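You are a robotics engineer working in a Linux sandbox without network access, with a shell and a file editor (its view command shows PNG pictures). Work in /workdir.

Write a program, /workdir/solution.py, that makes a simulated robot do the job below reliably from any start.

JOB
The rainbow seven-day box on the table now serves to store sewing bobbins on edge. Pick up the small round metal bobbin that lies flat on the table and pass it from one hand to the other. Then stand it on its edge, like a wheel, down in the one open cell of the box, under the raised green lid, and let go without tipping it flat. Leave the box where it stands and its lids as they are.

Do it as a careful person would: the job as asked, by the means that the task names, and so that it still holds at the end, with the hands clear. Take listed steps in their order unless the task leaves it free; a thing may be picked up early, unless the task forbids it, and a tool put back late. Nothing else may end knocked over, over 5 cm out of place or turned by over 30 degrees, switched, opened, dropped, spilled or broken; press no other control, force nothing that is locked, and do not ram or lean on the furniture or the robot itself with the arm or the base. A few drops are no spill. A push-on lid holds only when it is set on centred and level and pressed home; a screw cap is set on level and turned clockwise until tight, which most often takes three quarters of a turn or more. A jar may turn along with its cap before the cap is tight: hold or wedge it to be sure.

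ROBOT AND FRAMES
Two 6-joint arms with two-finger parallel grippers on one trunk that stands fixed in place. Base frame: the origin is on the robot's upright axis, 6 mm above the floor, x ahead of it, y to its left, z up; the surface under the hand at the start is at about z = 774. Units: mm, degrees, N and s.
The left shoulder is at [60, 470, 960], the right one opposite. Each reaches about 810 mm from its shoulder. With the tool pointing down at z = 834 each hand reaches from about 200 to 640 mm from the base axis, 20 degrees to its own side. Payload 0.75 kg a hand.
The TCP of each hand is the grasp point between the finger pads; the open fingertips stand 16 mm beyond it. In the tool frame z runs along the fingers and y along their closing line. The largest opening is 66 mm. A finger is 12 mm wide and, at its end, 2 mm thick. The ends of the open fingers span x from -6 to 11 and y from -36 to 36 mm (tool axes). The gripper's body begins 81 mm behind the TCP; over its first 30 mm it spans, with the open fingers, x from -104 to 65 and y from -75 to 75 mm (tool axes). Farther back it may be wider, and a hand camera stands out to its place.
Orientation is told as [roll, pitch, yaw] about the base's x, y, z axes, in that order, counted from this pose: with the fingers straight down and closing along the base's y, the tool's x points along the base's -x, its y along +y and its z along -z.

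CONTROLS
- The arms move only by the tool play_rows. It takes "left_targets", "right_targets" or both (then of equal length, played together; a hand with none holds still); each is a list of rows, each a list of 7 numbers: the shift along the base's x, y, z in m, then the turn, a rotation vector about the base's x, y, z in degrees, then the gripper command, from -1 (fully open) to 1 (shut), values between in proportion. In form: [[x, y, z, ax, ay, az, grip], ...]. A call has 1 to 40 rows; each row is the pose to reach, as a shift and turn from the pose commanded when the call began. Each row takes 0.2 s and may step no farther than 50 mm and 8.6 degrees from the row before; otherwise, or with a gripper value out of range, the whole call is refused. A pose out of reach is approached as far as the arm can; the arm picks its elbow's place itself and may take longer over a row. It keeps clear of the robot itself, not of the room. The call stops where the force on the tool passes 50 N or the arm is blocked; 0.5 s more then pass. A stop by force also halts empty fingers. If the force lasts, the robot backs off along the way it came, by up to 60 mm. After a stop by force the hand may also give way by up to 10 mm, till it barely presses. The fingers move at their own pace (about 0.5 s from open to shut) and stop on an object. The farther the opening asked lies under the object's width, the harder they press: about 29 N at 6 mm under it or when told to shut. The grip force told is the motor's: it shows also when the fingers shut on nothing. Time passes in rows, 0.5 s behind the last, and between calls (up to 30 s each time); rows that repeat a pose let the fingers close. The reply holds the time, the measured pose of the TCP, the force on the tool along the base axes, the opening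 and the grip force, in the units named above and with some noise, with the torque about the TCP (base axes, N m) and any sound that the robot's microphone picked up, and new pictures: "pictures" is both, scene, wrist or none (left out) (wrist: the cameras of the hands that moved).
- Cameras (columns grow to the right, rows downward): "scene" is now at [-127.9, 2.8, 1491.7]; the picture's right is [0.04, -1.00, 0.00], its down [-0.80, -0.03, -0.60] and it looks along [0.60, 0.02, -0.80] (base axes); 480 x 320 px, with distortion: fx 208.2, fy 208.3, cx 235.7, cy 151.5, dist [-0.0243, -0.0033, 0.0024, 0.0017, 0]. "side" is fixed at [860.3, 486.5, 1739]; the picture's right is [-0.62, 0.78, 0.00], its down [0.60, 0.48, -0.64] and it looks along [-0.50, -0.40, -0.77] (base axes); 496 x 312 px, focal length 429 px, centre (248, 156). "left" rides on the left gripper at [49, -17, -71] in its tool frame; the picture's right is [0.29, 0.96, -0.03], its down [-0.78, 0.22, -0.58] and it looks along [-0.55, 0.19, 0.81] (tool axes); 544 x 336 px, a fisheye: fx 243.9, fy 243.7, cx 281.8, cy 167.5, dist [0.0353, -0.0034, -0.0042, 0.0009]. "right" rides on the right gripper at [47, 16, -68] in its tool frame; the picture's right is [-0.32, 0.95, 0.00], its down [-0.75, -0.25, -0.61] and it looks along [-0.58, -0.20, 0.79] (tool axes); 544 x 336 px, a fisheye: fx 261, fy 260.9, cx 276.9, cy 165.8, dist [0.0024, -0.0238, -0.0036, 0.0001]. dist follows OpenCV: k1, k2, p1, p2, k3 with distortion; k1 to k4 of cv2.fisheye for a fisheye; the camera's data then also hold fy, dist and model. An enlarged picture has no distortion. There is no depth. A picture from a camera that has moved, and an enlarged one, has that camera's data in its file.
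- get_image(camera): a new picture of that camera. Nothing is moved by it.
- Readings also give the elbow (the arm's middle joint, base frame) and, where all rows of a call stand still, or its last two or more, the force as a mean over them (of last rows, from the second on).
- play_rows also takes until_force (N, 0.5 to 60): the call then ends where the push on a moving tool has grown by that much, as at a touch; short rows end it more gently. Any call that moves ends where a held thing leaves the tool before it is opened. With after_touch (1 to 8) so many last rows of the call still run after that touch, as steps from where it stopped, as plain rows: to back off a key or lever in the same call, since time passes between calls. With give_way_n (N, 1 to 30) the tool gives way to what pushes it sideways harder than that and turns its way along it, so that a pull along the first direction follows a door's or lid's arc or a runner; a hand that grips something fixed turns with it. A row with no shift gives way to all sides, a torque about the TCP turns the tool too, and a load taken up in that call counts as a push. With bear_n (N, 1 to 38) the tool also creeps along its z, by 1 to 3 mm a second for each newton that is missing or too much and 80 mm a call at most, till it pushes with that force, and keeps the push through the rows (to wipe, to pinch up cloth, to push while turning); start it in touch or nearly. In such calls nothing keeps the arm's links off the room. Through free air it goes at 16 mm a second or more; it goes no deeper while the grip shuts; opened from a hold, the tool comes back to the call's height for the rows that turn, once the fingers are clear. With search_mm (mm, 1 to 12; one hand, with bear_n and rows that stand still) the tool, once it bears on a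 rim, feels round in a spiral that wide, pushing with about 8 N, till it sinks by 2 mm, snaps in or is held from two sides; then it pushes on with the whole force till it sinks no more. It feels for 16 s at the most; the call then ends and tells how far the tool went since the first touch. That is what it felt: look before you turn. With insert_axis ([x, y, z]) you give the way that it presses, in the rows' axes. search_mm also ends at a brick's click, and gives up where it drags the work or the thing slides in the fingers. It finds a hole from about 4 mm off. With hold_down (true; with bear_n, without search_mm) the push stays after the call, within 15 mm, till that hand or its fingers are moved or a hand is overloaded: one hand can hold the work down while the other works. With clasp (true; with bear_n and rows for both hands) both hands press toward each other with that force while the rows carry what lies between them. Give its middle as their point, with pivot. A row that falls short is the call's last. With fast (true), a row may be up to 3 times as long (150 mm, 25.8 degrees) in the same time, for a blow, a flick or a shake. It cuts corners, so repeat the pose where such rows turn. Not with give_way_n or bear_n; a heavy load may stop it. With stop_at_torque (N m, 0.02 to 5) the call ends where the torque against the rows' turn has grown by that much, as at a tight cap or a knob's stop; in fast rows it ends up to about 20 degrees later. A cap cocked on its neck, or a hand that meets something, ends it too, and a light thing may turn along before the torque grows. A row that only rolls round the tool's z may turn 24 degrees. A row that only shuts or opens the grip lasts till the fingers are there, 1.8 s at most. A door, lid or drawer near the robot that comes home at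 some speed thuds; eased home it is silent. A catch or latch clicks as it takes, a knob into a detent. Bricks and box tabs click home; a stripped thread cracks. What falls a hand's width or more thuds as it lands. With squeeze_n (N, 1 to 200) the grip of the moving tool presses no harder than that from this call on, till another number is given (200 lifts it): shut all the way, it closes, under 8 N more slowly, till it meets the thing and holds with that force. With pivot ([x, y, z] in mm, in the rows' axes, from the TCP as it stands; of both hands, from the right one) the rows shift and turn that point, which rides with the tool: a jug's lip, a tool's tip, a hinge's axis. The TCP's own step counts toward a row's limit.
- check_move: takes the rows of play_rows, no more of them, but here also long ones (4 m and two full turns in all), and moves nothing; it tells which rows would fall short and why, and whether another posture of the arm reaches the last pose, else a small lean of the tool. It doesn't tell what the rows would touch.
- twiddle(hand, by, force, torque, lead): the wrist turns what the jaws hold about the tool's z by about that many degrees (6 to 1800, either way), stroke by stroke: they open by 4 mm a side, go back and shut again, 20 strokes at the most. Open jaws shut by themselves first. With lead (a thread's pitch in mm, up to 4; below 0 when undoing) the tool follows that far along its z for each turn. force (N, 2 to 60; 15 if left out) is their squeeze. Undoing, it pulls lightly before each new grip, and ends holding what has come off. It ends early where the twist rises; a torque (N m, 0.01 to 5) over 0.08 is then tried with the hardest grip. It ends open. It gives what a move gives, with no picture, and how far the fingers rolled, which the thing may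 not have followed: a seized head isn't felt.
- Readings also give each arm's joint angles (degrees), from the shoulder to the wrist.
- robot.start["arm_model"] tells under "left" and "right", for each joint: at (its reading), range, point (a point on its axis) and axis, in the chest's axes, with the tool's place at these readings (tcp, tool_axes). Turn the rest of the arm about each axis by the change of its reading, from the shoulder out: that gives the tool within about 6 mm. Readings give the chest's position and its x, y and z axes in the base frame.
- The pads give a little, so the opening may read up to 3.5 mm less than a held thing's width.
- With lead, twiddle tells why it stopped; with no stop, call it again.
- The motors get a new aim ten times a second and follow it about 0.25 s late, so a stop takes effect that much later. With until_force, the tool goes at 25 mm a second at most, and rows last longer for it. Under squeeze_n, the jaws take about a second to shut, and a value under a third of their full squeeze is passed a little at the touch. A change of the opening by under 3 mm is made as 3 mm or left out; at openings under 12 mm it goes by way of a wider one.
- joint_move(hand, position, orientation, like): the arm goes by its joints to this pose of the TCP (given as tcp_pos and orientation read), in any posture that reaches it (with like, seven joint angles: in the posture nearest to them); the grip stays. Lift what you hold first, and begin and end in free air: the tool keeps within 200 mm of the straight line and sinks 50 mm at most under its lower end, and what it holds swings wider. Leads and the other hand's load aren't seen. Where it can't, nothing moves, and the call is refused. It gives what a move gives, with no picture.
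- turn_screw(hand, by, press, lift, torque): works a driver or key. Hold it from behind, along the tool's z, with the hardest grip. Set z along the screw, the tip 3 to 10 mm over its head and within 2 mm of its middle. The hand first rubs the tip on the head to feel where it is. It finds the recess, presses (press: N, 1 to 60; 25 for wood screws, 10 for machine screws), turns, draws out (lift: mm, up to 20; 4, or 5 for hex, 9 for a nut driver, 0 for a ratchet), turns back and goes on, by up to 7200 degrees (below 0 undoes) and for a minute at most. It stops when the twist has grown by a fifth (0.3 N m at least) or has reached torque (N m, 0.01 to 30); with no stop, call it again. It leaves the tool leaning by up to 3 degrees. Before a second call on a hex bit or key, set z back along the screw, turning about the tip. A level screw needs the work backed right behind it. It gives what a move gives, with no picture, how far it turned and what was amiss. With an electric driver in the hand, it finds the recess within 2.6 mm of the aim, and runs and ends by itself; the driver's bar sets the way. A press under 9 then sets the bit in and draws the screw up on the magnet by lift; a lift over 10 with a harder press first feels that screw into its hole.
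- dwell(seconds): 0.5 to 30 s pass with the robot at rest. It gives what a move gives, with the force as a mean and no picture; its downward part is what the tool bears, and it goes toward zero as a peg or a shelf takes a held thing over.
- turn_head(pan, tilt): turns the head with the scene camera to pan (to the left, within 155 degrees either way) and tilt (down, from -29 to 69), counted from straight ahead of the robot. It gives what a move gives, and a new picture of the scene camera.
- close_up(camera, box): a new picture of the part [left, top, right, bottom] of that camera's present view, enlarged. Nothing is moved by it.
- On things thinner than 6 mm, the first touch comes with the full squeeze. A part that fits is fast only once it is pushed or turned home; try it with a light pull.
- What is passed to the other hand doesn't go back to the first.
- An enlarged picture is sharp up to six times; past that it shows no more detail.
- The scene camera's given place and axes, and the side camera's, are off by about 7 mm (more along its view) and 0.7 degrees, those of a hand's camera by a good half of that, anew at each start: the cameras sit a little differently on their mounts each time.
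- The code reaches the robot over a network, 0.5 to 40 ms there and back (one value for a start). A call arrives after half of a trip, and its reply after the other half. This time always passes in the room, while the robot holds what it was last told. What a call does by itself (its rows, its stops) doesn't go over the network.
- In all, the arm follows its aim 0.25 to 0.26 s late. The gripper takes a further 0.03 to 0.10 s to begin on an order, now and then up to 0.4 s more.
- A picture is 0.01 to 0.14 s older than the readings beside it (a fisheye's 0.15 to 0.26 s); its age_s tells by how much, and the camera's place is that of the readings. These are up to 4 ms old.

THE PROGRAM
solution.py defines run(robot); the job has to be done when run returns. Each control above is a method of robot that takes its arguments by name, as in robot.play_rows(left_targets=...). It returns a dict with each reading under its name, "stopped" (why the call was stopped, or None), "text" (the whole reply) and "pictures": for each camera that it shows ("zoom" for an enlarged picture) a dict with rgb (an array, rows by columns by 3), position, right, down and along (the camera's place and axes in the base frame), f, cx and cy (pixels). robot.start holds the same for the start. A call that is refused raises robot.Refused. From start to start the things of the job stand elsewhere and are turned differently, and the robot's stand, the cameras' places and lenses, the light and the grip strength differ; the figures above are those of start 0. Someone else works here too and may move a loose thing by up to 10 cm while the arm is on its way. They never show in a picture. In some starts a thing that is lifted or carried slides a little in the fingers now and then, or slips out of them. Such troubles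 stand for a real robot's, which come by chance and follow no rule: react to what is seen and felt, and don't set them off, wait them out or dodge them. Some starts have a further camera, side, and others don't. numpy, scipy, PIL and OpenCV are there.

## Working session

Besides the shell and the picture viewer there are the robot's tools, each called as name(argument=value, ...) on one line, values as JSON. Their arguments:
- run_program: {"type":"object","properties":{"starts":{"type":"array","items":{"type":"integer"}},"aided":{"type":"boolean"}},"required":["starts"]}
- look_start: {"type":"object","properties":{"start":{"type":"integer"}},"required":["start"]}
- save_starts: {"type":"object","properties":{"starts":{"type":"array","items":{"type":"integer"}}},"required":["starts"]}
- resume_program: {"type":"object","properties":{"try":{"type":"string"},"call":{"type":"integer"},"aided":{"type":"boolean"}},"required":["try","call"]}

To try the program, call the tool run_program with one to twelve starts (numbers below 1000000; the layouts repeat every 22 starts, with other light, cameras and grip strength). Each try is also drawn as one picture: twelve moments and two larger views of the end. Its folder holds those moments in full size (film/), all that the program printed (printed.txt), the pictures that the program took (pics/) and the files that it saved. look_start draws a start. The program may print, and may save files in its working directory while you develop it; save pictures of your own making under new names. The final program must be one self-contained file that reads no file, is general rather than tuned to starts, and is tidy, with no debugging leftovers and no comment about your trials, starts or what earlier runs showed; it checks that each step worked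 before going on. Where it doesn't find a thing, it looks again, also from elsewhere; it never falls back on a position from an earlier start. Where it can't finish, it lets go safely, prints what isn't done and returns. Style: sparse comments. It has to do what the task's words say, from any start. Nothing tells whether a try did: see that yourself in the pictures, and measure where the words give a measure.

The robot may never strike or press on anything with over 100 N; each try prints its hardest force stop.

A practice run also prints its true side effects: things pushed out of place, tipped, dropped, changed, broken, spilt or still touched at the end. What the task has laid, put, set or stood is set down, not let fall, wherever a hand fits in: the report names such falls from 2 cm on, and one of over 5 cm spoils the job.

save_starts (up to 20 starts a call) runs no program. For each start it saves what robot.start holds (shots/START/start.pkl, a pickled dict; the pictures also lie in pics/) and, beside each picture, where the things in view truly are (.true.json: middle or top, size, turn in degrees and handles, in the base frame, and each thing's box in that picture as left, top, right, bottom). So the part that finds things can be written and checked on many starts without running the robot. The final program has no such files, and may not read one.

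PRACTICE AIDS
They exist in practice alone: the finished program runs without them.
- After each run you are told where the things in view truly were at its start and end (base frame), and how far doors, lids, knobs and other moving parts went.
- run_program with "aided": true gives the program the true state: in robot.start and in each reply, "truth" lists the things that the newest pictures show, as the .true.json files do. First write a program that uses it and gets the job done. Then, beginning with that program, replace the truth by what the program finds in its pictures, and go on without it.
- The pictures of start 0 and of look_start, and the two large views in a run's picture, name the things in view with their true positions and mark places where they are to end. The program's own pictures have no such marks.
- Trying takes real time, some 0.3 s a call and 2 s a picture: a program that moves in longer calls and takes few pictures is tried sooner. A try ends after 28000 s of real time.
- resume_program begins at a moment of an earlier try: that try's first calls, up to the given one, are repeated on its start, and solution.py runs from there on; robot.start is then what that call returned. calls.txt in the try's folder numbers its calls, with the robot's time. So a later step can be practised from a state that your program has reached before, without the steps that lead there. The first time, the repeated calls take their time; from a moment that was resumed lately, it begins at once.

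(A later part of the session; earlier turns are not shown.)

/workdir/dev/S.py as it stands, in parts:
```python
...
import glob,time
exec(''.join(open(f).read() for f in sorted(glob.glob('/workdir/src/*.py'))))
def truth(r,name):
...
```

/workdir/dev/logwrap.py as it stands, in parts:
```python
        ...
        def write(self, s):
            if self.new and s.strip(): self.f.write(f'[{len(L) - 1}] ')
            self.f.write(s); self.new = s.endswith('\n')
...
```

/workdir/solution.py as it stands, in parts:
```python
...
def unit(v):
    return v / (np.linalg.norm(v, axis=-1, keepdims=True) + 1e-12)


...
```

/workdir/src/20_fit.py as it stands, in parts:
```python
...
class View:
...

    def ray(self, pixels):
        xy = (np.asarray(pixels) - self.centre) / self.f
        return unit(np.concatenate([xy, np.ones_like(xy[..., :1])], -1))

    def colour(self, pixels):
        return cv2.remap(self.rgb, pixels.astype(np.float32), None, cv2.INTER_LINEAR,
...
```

```bash
cd /workdir && sed -n 900,1330p solution.py
```

```text
class Job:
    def __init__(self, robot):
        self.rig = Rig(robot)
        self.survey = self.box = self.last_place = None
        self.table = TABLE
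        self.calibrated, self.meetings = set(), []
        self.holder = self.held = None  # the hand that has the bobbin, and the bobbin's pose in it
        self.passed = False

    def work(self):
        """Goes on from wherever the bobbin is now."""
        if not self.holder:
            self.look_over_table()
            self.ready_right_camera()
            hand, bobbin = self.search()
            if self.passed and self.stands_in_cell(bobbin):
                return
            self.pick_up(hand, bobbin)
            if not (by_faces(self.held) or hand == "left" and lies_flat(bobbin)):
                raise Trouble("the bobbin has to be set down for a better grip")
        if not self.passed:
            self.pass_over()
        self.stand_in_cell()

    def regroup(self):
        """After a trouble: draws the hands back, and sets the bobbin down unless it is held by its faces."""
        if self.holder and not self.has_width(self.holder, grip_width(self.held)):
            self.let_go_of_bobbin()
        for hand in sorted(HANDS, key=lambda hand: hand == self.holder):
            self.withdraw(hand)
        if self.holder and not by_faces(self.held):
            self.set_down()

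    def finish(self):
        if self.holder:
            self.set_down()
        for hand in HANDS:
            self.rig.park(hand, CLEAR)

    def withdraw(self, hand):
        rig = self.rig
        T = rig.hand(hand)
        if T[2, 3] < CLEAR - 30:
            if hand != self.holder:
                rig.jaws(hand, max(rig.opening(hand), 14) + 3)
            rig.move(hand, *(rig.within_reach(hand, T @ pose(p=-back * Z))
                             for back in (15, 35, max(70, CARRY - T[2, 3]))))

    def has_width(self, hand, width):
        return width - 5 < self.rig.opening(hand) < width + 2

    def let_go_of_bobbin(self):
        self.last_place = np.r_[self.rig.hand(self.holder)[:2, 3], self.table + HALF_WIDTH]
        self.holder = self.held = None

    def check_width(self):
        if not self.has_width(self.holder, grip_width(self.held)):
            raise Trouble(f"the bobbin is not in the {self.holder} hand")

    # ------------------------------------------------------------ looking

    def look_over_table(self):
        rig = self.rig
        for hand in HANDS:
            if hand != self.holder:
                rig.park(hand, CLEAR if self.survey else None)
        for pan, side in ((4, 60), (-15, -160), (25, 280)):
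            rig.turn_head(pan, 50)
            self.survey = Survey(rig.look("scene", np.array([440, side, TABLE]), 370), rig.world("scene"))
            if self.survey.box is not None:
                self.box = self.survey.box
                return
        raise Trouble("the box is not in sight")

    def calibrate(self, hand):
        if hand not in self.calibrated and self.rig.calibrate(hand, (12, 48)):
            self.calibrated.add(hand)

    def ready_right_camera(self):
        if "right" not in self.calibrated:
            over_table = pose(turn(45 * X) @ TOOL_DOWN, self.meeting_place() - 40 * Y)
            self.rig.travel("right", self.rig.within_reach("right", over_table), CLEAR)
            self.calibrate("right")
            self.rig.park("right", CLEAR)

    def meeting_place(self, tried=()):
        for spot in self.survey.roomy_spots([390, 60, CARRY], (70, 90)):
            postures = (self.rig.arms[hand].posture(pose(PASSING[hand], spot)) for hand in HANDS)
            new = all(np.linalg.norm(spot - other) > 45 for other in tried)
            if new and all(q is not None and strain(q) == 0 for q in postures):
                return spot
        raise Trouble("there is no place where both hands meet")

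    def places_to_search(self):
        """Places and how far round them to look, the likeliest first; the last ones sweep the bare table."""
        specks = self.survey.specks()
        likely = specks[:1] if self.last_place is None else [self.last_place]
        if self.passed and np.linalg.norm(self.last_place - self.box[:3, 3]) > 60:
            likely.append(self.box[:3, 3] - 10 * Z)
        sweep = level_grid((350, -250), (521, 431), TABLE + HALF_WIDTH, 170.0).reshape(-1, 3)
        sweep = sorted(sweep[self.survey.room_at(sweep) > 20], key=lambda place: abs(place[1] - 130))
        return [(place, span) for places, span in ((specks[:1], 45), (likely, 120), (specks[1:], 45), (sweep, 120))
                for place in places]

    def search(self):
        """The hand that is to take the bobbin, and its pose. Once passed, it is the right hand's alone."""
        rig, surveyed = self.rig, self.box
        for place, span in self.places_to_search():
            for hand in ("right",) if self.passed else HANDS:
                options = self.attitudes(hand, place, range(0, 360, 10), LEANS)
                if not options:
                    continue
                R = cheapest(options)[1]
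                rig.travel(hand, rig.within_reach(hand, pose(R, place - 190 * R[:, 2])), CLEAR)
                self.calibrate(hand)
                rig.jaws(hand, 66)
                view, world = rig.look_past_fingers(hand, place, span + 25), rig.world(hand)
                T, share = find_resting_bobbin(view, world @ pose(p=place), span)
                bobbin, self.box = levelled(inverse(world) @ T), surveyed
                if share > 0.55:
                    if meets_box(apply(inverse(surveyed) @ bobbin, BOBBIN), 70, 70):
                        self.see_box(hand, anew=True)
                    if self.stands_in_cell(bobbin) or self.grips(hand, bobbin):
                        return hand, bobbin
                rig.park(hand, CLEAR)
        raise Trouble("the bobbin is nowhere to be seen where the fingers can get at it")

    # ------------------------------------------------------------ picking up and setting down

    def attitudes(self, hand, place, headings, leans):
        """Costs and attitudes that reach place; a positive lean raises the camera's side."""
        arm, options, roll = self.rig.arms[hand], [], self.rig.angles(hand)[5]
        outward = unit((place - arm.points[1]) * [1, 1, 0])
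        for yaw, lean in itertools.product(headings, leans):
            R = turn(yaw * Z) @ turn(-lean * Y) @ turn(180 * Z) @ TOOL_DOWN
            q = arm.posture(pose(R, place))
            if q is not None and q[2] > 28 and arm.solve(pose(R, place - 100 * R[:, 2]), q) is not None:
                cost = strain(q) + 30 * self.survey.crowding(apply(pose(R, place), BODY))
                options.append((cost - outward @ turn(yaw * Z)[:, 0] + abs(q[5] - roll) / 100 + abs(lean) / 8, R))
        return options

    def clears_box(self, T, opening):
        T = inverse(self.box) @ T
        return not meets_box(apply(T, finger_edges(opening)), 2, -1) and not meets_box(apply(T, BODY), 25, 15)

    def grips(self, hand, bobbin):
        """Costs and attitudes that close on two flats of the rim or, after the pass, rather on the faces."""
        if lies_flat(bobbin):
            headings = heading(bobbin[:, 0]) + np.arange(0, 360, 30)
            leans = (32,) if self.passed else LEANS
        else:
            headings = heading(bobbin[:, 2]) + np.arange(0, 360, 90 if self.passed else 180)
            leans = (0, 10) + LEANS if self.passed else LEANS
        options = []
        for cost, R in self.attitudes(hand, bobbin[:3, 3], headings, leans):
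            held, T = R.T @ bobbin[:3, :3], pose(R, bobbin[:3, 3])
            if self.clears_box(T, grip_width(held) + GAPE):
                cost += 10 * self.survey.crowding(apply(T, np.outer((-35, 35), Y)))
                options.append((cost - 40 * by_faces(held), R))
        return options

    def pick_up(self, hand, bobbin):
        rig = self.rig
        _, R = cheapest(self.grips(hand, bobbin), "the fingers cannot get at the bobbin")
        held, self.last_place = R.T @ bobbin[:3, :3], bobbin[:3, 3]
        seat = FACE_SEAT if by_faces(held) else RIM_SEAT
        rig.jaws(hand, grip_width(held) + GAPE)
        rig.travel(hand, pose(R, bobbin[:3, 3] - 80 * R[:, 2]), rig.hand(hand)[2, 3])
        for back in (None, 25) + (0,) * 5:
            if back is not None:
                rig.settle(hand, pose(R, bobbin[:3, 3] - R @ (seat + back * Z)))
            view, world = rig.look_past_fingers(hand, bobbin[:3, 3], 36), rig.world(hand)
            T, share = find_bobbin(view, world @ levelled(bobbin), 14, [10, 10, 10, 3, 3, 20])
            if share < 0.45:
                raise Trouble("the bobbin is no longer where it was seen")
            bobbin = inverse(world) @ T
            off = bobbin[:3, 3] - apply(rig.hand(hand), seat)
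            if np.hypot(*off[:2]) < 2.5 and abs(off[2]) < 2.2:
                break
        if np.linalg.norm(off) > 5:
            raise Trouble("the fingers do not settle round the bobbin")
        self.table = apply(levelled(bobbin), BOBBIN)[:, 2].min()
        self.holder, self.held = hand, clamped(inverse(rig.hand(hand)) @ bobbin)
        rig.jaws(hand, 0)
        self.check_width()
        T = rig.hand(hand)
        rig.move(hand, shifted(T, 15 * Z), T @ pose(p=-90 * Z))
        self.check_face_grip() if by_faces(held) else self.check_rim_grip()

    def check_rim_grip(self):
        rig, hand = self.rig, self.holder
        self.check_width()
        view = rig.look_past_fingers(hand, rig.hand(hand)[:3, 3], 30)
        for swing in (0, -25, 25, -50, 50):
            guess = pose(turn(swing * Y) @ self.held[:3, :3], self.held[:3, 3])
            T, share = find_bobbin(view, rig.mounts[hand] @ guess, 8, [5, 5, 3, 6, 6, 20])
            if share > (0.75 if swing else 0.5):
                self.held = inverse(rig.mounts[hand]) @ T
                break

    def set_down(self):
        """Sets the bobbin on bare table: flat for the left hand or, after the pass, on its edge for the right."""
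        rig, hand = self.rig, self.holder
        spot = self.survey.roomy_spots([350, -200, CARRY], (80, 200))[0] if self.passed else self.meeting_place()
        place, flat = np.r_[spot[:2], self.table], -1 if self.passed else 1
        _, R = cheapest([(cost - 30 * flat * abs(R[2] @ self.held[:3, 2]), R)
                         for cost, R in self.attitudes(hand, place, range(0, 360, 20), range(-42, 31, 6))
                         if self.clears_box(pose(R, place), 60)], "there is no place to set the bobbin down")
        place[2] -= (apply(self.held, BOBBIN) @ R[2]).min()
        rig.travel(hand, rig.within_reach(hand, pose(R, place + 40 * Z)), CARRY)
        for height in range(15, -40, -3):
            rig.settle(hand, pose(R, place + height * Z))
            if height < 15 and rig.hand(hand)[2, 3] > place[2] + height + 2.5:
                break
        rig.jaws(hand, 40)
        self.let_go_of_bobbin()
        self.withdraw(hand)

    # ------------------------------------------------------------ from the left hand to the right

    def see_hands(self, giver, span):
        """The left hand's pose in terms of the right arm's readings, and whether it was seen."""
        rig = self.rig
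        taker = rig.hand("left") @ inverse(giver) @ rig.hand("right")
        ends = np.array([apply(taker, -20 * Z), apply(rig.hand("left"), self.held[:3, 3])])
        views = (rig.look("left", ends.mean(0), np.linalg.norm(ends[0] - ends[1]) / 2 + 18 + span / 2),
                 rig.look("right", apply(giver, -8 * Z), 32 + span))
        read, between = (inverse(rig.hand("right")) @ T for T in (rig.hand("left"), giver))
        between, held, share = fit_hands(views, [rig.mounts[h] for h in HANDS], [rig.opening(h) for h in HANDS],
                                         read[:3, :3], between, self.held, span)
        if max(share[1], share[3]) < 0.5 or share[0] < 0.45 and span < 20:
            return giver, False
        self.held = held
        return rig.hand("right") @ between, True

    def pass_over(self):
        rig = self.rig
        self.meetings.append(self.meeting_place(self.meetings[-3:]))
        rig.travel("left", pose(PASSING["left"], self.meetings[-1]), CARRY)
        self.check_rim_grip()
        giver = rig.hand("left")
        if abs((giver @ self.held)[:3, 2] @ PASSING["right"][:, 1]) < np.cos(np.radians(28)):
            raise Trouble("the bobbin has swung round in the left hand")
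        rig.jaws("right", 2 * HALF_WIDTH + GAPE)
        goal = taking_pose(giver, self.held)
        rig.travel("right", goal @ pose(p=-90 * Z), CLEAR)
        for back, span in ((55, 45), (28, 15), (12, 8)) + ((0, 5),) * 6:
            rig.settle("right", goal @ pose(p=-back * Z))
            self.check_width()
            giver, seen = self.see_hands(giver, span)
            if not seen:
                raise Trouble("the hands do not see each other")
            better = taking_pose(giver, self.held)
            goal = better if back > 20 else pose(goal[:3, :3], better[:3, 3])
            off = (inverse(goal) @ rig.hand("right"))[:3, 3]
            if (np.abs(off) < [1.8, 2.0, 1.5]).all():
                break
        if (np.abs(off) > [3.5, 4.0, 3.0]).any():
            raise Trouble("the right fingers do not settle round the bobbin")
        error = giver @ inverse(rig.hand("left"))
        rig.jaws("right", 0)
        if not self.has_width("right", 2 * HALF_WIDTH):
            raise Trouble("the right hand has not got the bobbin by its faces")
        giver, _ = self.see_hands(error @ rig.hand("left"), 5)
        taken = inverse(rig.hand("right")) @ giver @ self.held
        if rig.jaws("left", 50) < 2 * RADIUS + 10:
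            raise Trouble("the left hand has not let go")
        self.holder, self.held = "right", taken
        self.check_width()
        self.passed = True
        rig.move("left", rig.hand("left") @ pose(p=[-8, 0, -25]), rig.hand("left") @ pose(p=[-10, 0, -80]))
        self.check_face_grip()

    def check_face_grip(self):
        rig, mount = self.rig, self.rig.mounts["right"]
        self.check_width()
        view, before = rig.look_past_fingers("right", rig.hand("right")[:3, 3], 28, 1), mount @ self.held
        T, share = find_bobbin(view, before, 8, [3, 3, 0.5, 1.5, 1.5, 6])
        slide, sight = T[:3, 3] - before[:3, 3], unit(before[:3, 3])
        sideways = slide - (slide @ sight) * sight
        # Seen edge on, its distance is told far less well than its direction.
        if share > 0.4 and np.linalg.norm(sideways) > 0.9:
            limit = 2 * np.linalg.norm(sideways)
            self.held = inverse(mount) @ shifted(before, sideways + np.clip(slide @ sight, -limit, limit) * sight)

    # ------------------------------------------------------------ into the cell

    def plan_stand(self, held):
        """The cost and the attitude, in the box's frame, of the easiest way to stand the bobbin in the cell."""
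        arm, options, best = self.rig.arms["right"], [], (np.inf, None)
        for yaw, lean, cant in itertools.product((0, 90, 180, 270), range(-30, 31, 5), range(-15, 16, 3)):
            T, play, opening = standing_pose(turn(yaw * Z) @ turn(cant * X) @ turn(lean * Y) @ TOOL_DOWN, held)
            eye = (T @ inverse(self.rig.mounts["right"]))[:3, 3]
            sight = 8 * max(0, (eye[1] - CELL_HALF[1]) / eye[2] - 0.25) + 0.3 * (eye[0] < 0)
            tight = np.sum(np.maximum(2.5 - play, 0) ** 2) + (max(0, 17 - opening) / 2) ** 2
            options.append((tight + sight + (cant / 9) ** 2 + (lean / 25) ** 2, T))
        for cost, T in sorted(options, key=lambda option: option[0]):
            q = arm.posture(self.box @ T) if cost < best[0] else None
            if q is not None and arm.solve(shifted(self.box @ T, 50 * Z), q) is not None:
                cost += strain(q) + abs(q[5] - arm.aim[5]) / 500
                best = min(best, (cost, T[:3, :3]), key=lambda option: option[0])
        if best[1] is None:
            raise Trouble("the right hand cannot reach into the cell")
        return best

    def see_box(self, hand, anew):
        rig, box = self.rig, self.box
        view, world = rig.look_past_fingers(hand, box[:3, 3], 150 if anew else 70), rig.world(hand)
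        if self.holder:
            view = view.behind(apply(rig.mounts[hand] @ self.held, BOBBIN))
        if anew:
            box, _ = spot_box(view, world, level_grid(box[:3, 3] - 160, box[:3, 3] + 160, box[2, 3], 2.0))
            T, share = fit_box(view, world @ box, [20, 20, 20, 3, 3, 8], (6, 5, 4, 3, 2, 1.5, 1, 1))
        else:
            T, share = fit_box(view, world @ box, [5, 5, 5, 0.5, 0.5, 2], (4, 3, 2, 1.5, 1, 1))
        if share > 0.35:
            self.box = inverse(world) @ T
        return share > 0.35

    def go_over_cell(self, height):
        _, R = self.plan_stand(self.held)
        over = self.rig.within_reach("right", shifted(self.box @ pose(R), height * Z))
        self.rig.travel("right", over, CARRY)
        self.check_width()
        return R

    def find_cell(self):
        for height in (100, 180):
            self.go_over_cell(height)
            if self.see_box("right", anew=True):
                return
        aside = pose(turn(25 * X) @ TOOL_DOWN, [270, -60, CARRY - 30])
        self.rig.travel("right", aside, CARRY)
        self.look_over_table()
        raise Trouble("the box was not where it had been seen")

    def lower_to(self, R, height):
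        """Takes the bobbin so high over the cell's floor; gives how far off it is seen, and its play."""
        rig = self.rig
        rig.settle("right", self.box @ shifted(standing_pose(R, self.held)[0], height * Z))
        self.check_face_grip() if height > CELL_DEPTH else self.check_width()
        if not self.see_box("right", anew=False) and height > CELL_DEPTH:
            raise Trouble("the box is no longer where it was seen")
        stand, play, _ = standing_pose(R, self.held)
        off = (inverse(self.box) @ rig.hand("right"))[:3, 3] - stand[:3, 3]
        if height < CELL_DEPTH and off[2] > height + 7:
            raise Trouble("the bobbin has met the box on its way down")
        return off, play

    def stand_in_cell(self):
        rig = self.rig
        rig.park("left", CLEAR)
        self.find_cell()
        self.check_face_grip()
        R = self.go_over_cell(65)
        if not self.see_box("right", anew=False):
            raise Trouble("the box is no longer where it was seen")
        for height in (45, 32, 29, 27, 26):
            off, play = self.lower_to(R, height)
            if height < 45 and (np.abs(off[:2]) < np.maximum(0.6 * play, 1.0)).all():
                break
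        for height in (15, 7, 0.5, -0.5, -1.5):
            if off[2] > RADIUS and (np.abs(off[:2]) > play + 2).any():
                raise Trouble("the bobbin does not line up with the cell")
            off, play = self.lower_to(R, height)
            if off[2] < 2:
                break
        if off[2] > 5:
            raise Trouble("the bobbin does not go down to the cell's floor")
        rig.jaws("right", max(standing_pose(R, self.held)[2], rig.opening("right") + 3.2))
        self.let_go_of_bobbin()
        T = rig.hand("right")
        rig.move("right", shifted(T, 12 * self.box[:3, 2]), shifted(T, 30 * self.box[:3, 2]),
                 rig.within_reach("right", shifted(T, 95 * Z)), step=8.0)
        rig.jaws("right", 66)
        middle = apply(self.box, (RADIUS - CELL_DEPTH) * Z)
        view, world = rig.look_past_fingers("right", middle, 36), rig.world("right")
        T, share = find_resting_bobbin(view, world @ pose(self.box[:3, :3], middle), 14)
        if share < 0.4 or not self.see_box("right", anew=True) or not self.stands_in_cell(inverse(world) @ T):
            raise Trouble("the bobbin is not seen standing in the cell")

    def stands_in_cell(self, bobbin):
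        place = apply(inverse(self.box), bobbin[:3, 3])
        return abs(bobbin[2, 2]) < 0.4 and (np.abs(place[:2]) < CELL_HALF - 3).all() and place[2] < 0


def run(robot):
    job, left_undone = Job(robot), None
    troubles = (Trouble, robot.Refused, ValueError, IndexError, cv2.error)
    for _ in range(10):
        try:
            if left_undone:
                print(f"Going on after a trouble: {left_undone}.")
                job.regroup()
            job.work()
            left_undone = None
            break
        except troubles as trouble:
            left_undone = trouble
    try:
        if left_undone:
            job.regroup()
        job.finish()
    except troubles as trouble:
        print(f"The hands could not be put away: {trouble}.")
    if left_undone:
        print(f"Not done: the bobbin has not been stood in the open cell, because {left_undone}.")
    else:
        print("The bobbin was passed from the left hand to the right and stands on its edge in the open cell.")
```

```bash
cd /workdir && cat > dev/mkfinal.py <<'EOF'
import glob, re
parts = []
for f in sorted(glob.glob('/workdir/src/*.py')):
    lines = [l for l in open(f).read().splitlines() if not l.endswith('# DEV')]
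    parts.append('\n'.join(lines).strip('\n'))
text = '\n\n\n'.join(parts) + '\n'
text = re.sub(r'\n{4,}', '\n\n\n', text)
head = '"""The left hand picks the bobbin up by its rim; the right takes it by its faces and stands it in the open cell."""\n'
open('/workdir/solution.py', 'w').write(head + text)
EOF
python3 dev/mkfinal.py && python3 -B -c "import solution" && cat > dev/unused.py <<'EOF'
import ast, collections
src = open('/workdir/solution.py').read()
tree = ast.parse(src)
loads = collections.Counter()
for n in ast.walk(tree):
    if isinstance(n, ast.Name) and isinstance(n.ctx, ast.Load): loads[n.id] += 1
    if isinstance(n, ast.Attribute) and isinstance(n.ctx, ast.Load): loads[n.attr] += 1
for n in ast.walk(tree):
    if isinstance(n, (ast.FunctionDef, ast.ClassDef)) and not loads[n.name] and not n.name.startswith('__'): print('unused def', n.name)
    if isinstance(n, ast.Attribute) and isinstance(n.ctx, ast.Store) and not loads[n.attr]: print('unused attr', n.attr)
    if isinstance(n, (ast.Import, ast.ImportFrom)):
        for a in n.names:
            if not loads[a.asname or a.name]: print('unused import', a.name)
for n in tree.body:
    if isinstance(n, ast.Assign):
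        for m in ast.walk(n):
            if isinstance(m, ast.Name) and isinstance(m.ctx, ast.Store) and not loads[m.id]: print('unused global', m.id)
for f in ast.walk(tree):
    if isinstance(f, ast.FunctionDef):
        l = {m.id for m in ast.walk(f) if isinstance(m, ast.Name) and isinstance(m.ctx, ast.Load)}
        for m in ast.walk(f):
            if isinstance(m, ast.Name) and isinstance(m.ctx, ast.Store) and m.id not in l and m.id != '_': print('unused local', f.name, m.id, m.lineno)
        for a in f.args.args:
            if a.arg not in l and a.arg != 'self': print('unused arg', f.name, a.arg)
EOF
python3 dev/unused.py; awk 'length>120' solution.py | wc -l; grep -n -i -E "truth|open\(|DEV|trial|start [0-9]|imwrite|pickle" solution.py; grep -n "#" solution.py; grep -n "print" solution.py; md5sum solution.py
```

```text
unused def run
unused def ray
unused arg edges T
unused arg contrast inner
unused arg contrast outer
unused arg contrast colour
unused arg contrast colour
0
13:TIP = np.array([4.5, 0.0, 14.6])  # from the TCP; a hand's frame has its origin between the fingertips
20:# ---------------------------------------------------------------- geometry
71:# ---------------------------------------------------------------- fitting outlines to pictures
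222:# ---------------------------------------------------------------- the fingers
277:# ---------------------------------------------------------------- the bobbin (axis along its z)
395:# ---------------------------------------------------------------- the box
396:# Its frame: over the open cell's middle, level with the shut lids; x to Sunday, y to the hinges.
401:LID_SLANT = 0.6  # the raised lid leans back by at least this much
508:# ---------------------------------------------------------------- both hands, each in the other's camera
535:    # An error of attitude makes the two cameras disagree a little, so each gets some slack.
553:# ---------------------------------------------------------------- the robot
555:JOINTS = [0, 1, 3, 4, 5, 6]  # waist, shoulder, elbow, forearm roll, wrist pitch, wrist roll
779:# ---------------------------------------------------------------- the table, seen from the head
781:TABLE = 774.0  # nominal; gripping and setting down go by the hands' cameras
847:# ---------------------------------------------------------------- the job
850:CLEAR, CARRY = TABLE + 200, TABLE + 125  # fingertip heights: over all that stands about, and with the bobbin
852:RIM_SEAT, FACE_SEAT = np.array([[-2.5, 0.0, -2.8], [0.0, 0.0, 0.5]])  # the bobbin's middle in the hand
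854:GAPE = 21.0  # how much wider than the bobbin the fingers open to take it
907:        self.holder = self.held = None  # the hand that has the bobbin, and the bobbin's pose in it
960:    # ------------------------------------------------------------ looking
1028:    # ------------------------------------------------------------ picking up and setting down
1119:    # ------------------------------------------------------------ from the left hand to the right
1181:        # Seen edge on, its distance is told far less well than its direction.
1186:    # ------------------------------------------------------------ into the cell
1293:                print(f"Going on after a trouble: {left_undone}.")
1305:        print(f"The hands could not be put away: {trouble}.")
1307:        print(f"Not done: the bobbin has not been stood in the open cell, because {left_undone}.")
1309:        print("The bobbin was passed from the left hand to the right and stands on its edge in the open cell.")
08bc1ec09efc7522e3b9eee54486bad9  solution.py
```

```bash
cd /workdir && grep -n "\.ray(" -r src dev | head; python3 - <<'EOF'
p='/workdir/src/20_fit.py'
s=open(p).read()
old='''    def ray(self, pixels):
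        xy = (np.asarray(pixels) - self.centre) / self.f
        return unit(np.concatenate([xy, np.ones_like(xy[..., :1])], -1))

'''
print(old in s)
open(p,'w').write(s.replace(old,''))
EOF
python3 dev/mkfinal.py && python3 -B -c "import solution" && python3 dev/unused.py; wc -l solution.py; md5sum solution.py; head -15 solution.py; cp solution.py keep/v5_final.py; ls; ls tries 2>/dev/null | tail -3
```

```text
True
unused def run
unused arg edges T
unused arg contrast inner
unused arg contrast outer
unused arg contrast colour
unused arg contrast colour
1305 solution.py
f634e4a0e4105f1aaf732a1bfe2f89a1  solution.py
"""The left hand picks the bobbin up by its rim; the right takes it by its faces and stands it in the open cell."""
import itertools

import cv2
import numpy as np
from scipy.ndimage import maximum_filter
from scipy.optimize import least_squares
from scipy.spatial.transform import Rotation

X, Y, Z = np.eye(3)
HANDS = ("left", "right")
TOOL_DOWN = np.diag([-1.0, 1.0, -1.0])
TIP = np.array([4.5, 0.0, 14.6])  # from the TCP; a hand's frame has its origin between the fingertips


build.sh
dev
keep
lay.py
mont.py
pics
runs
shots
solution.py
src
start0
v
```

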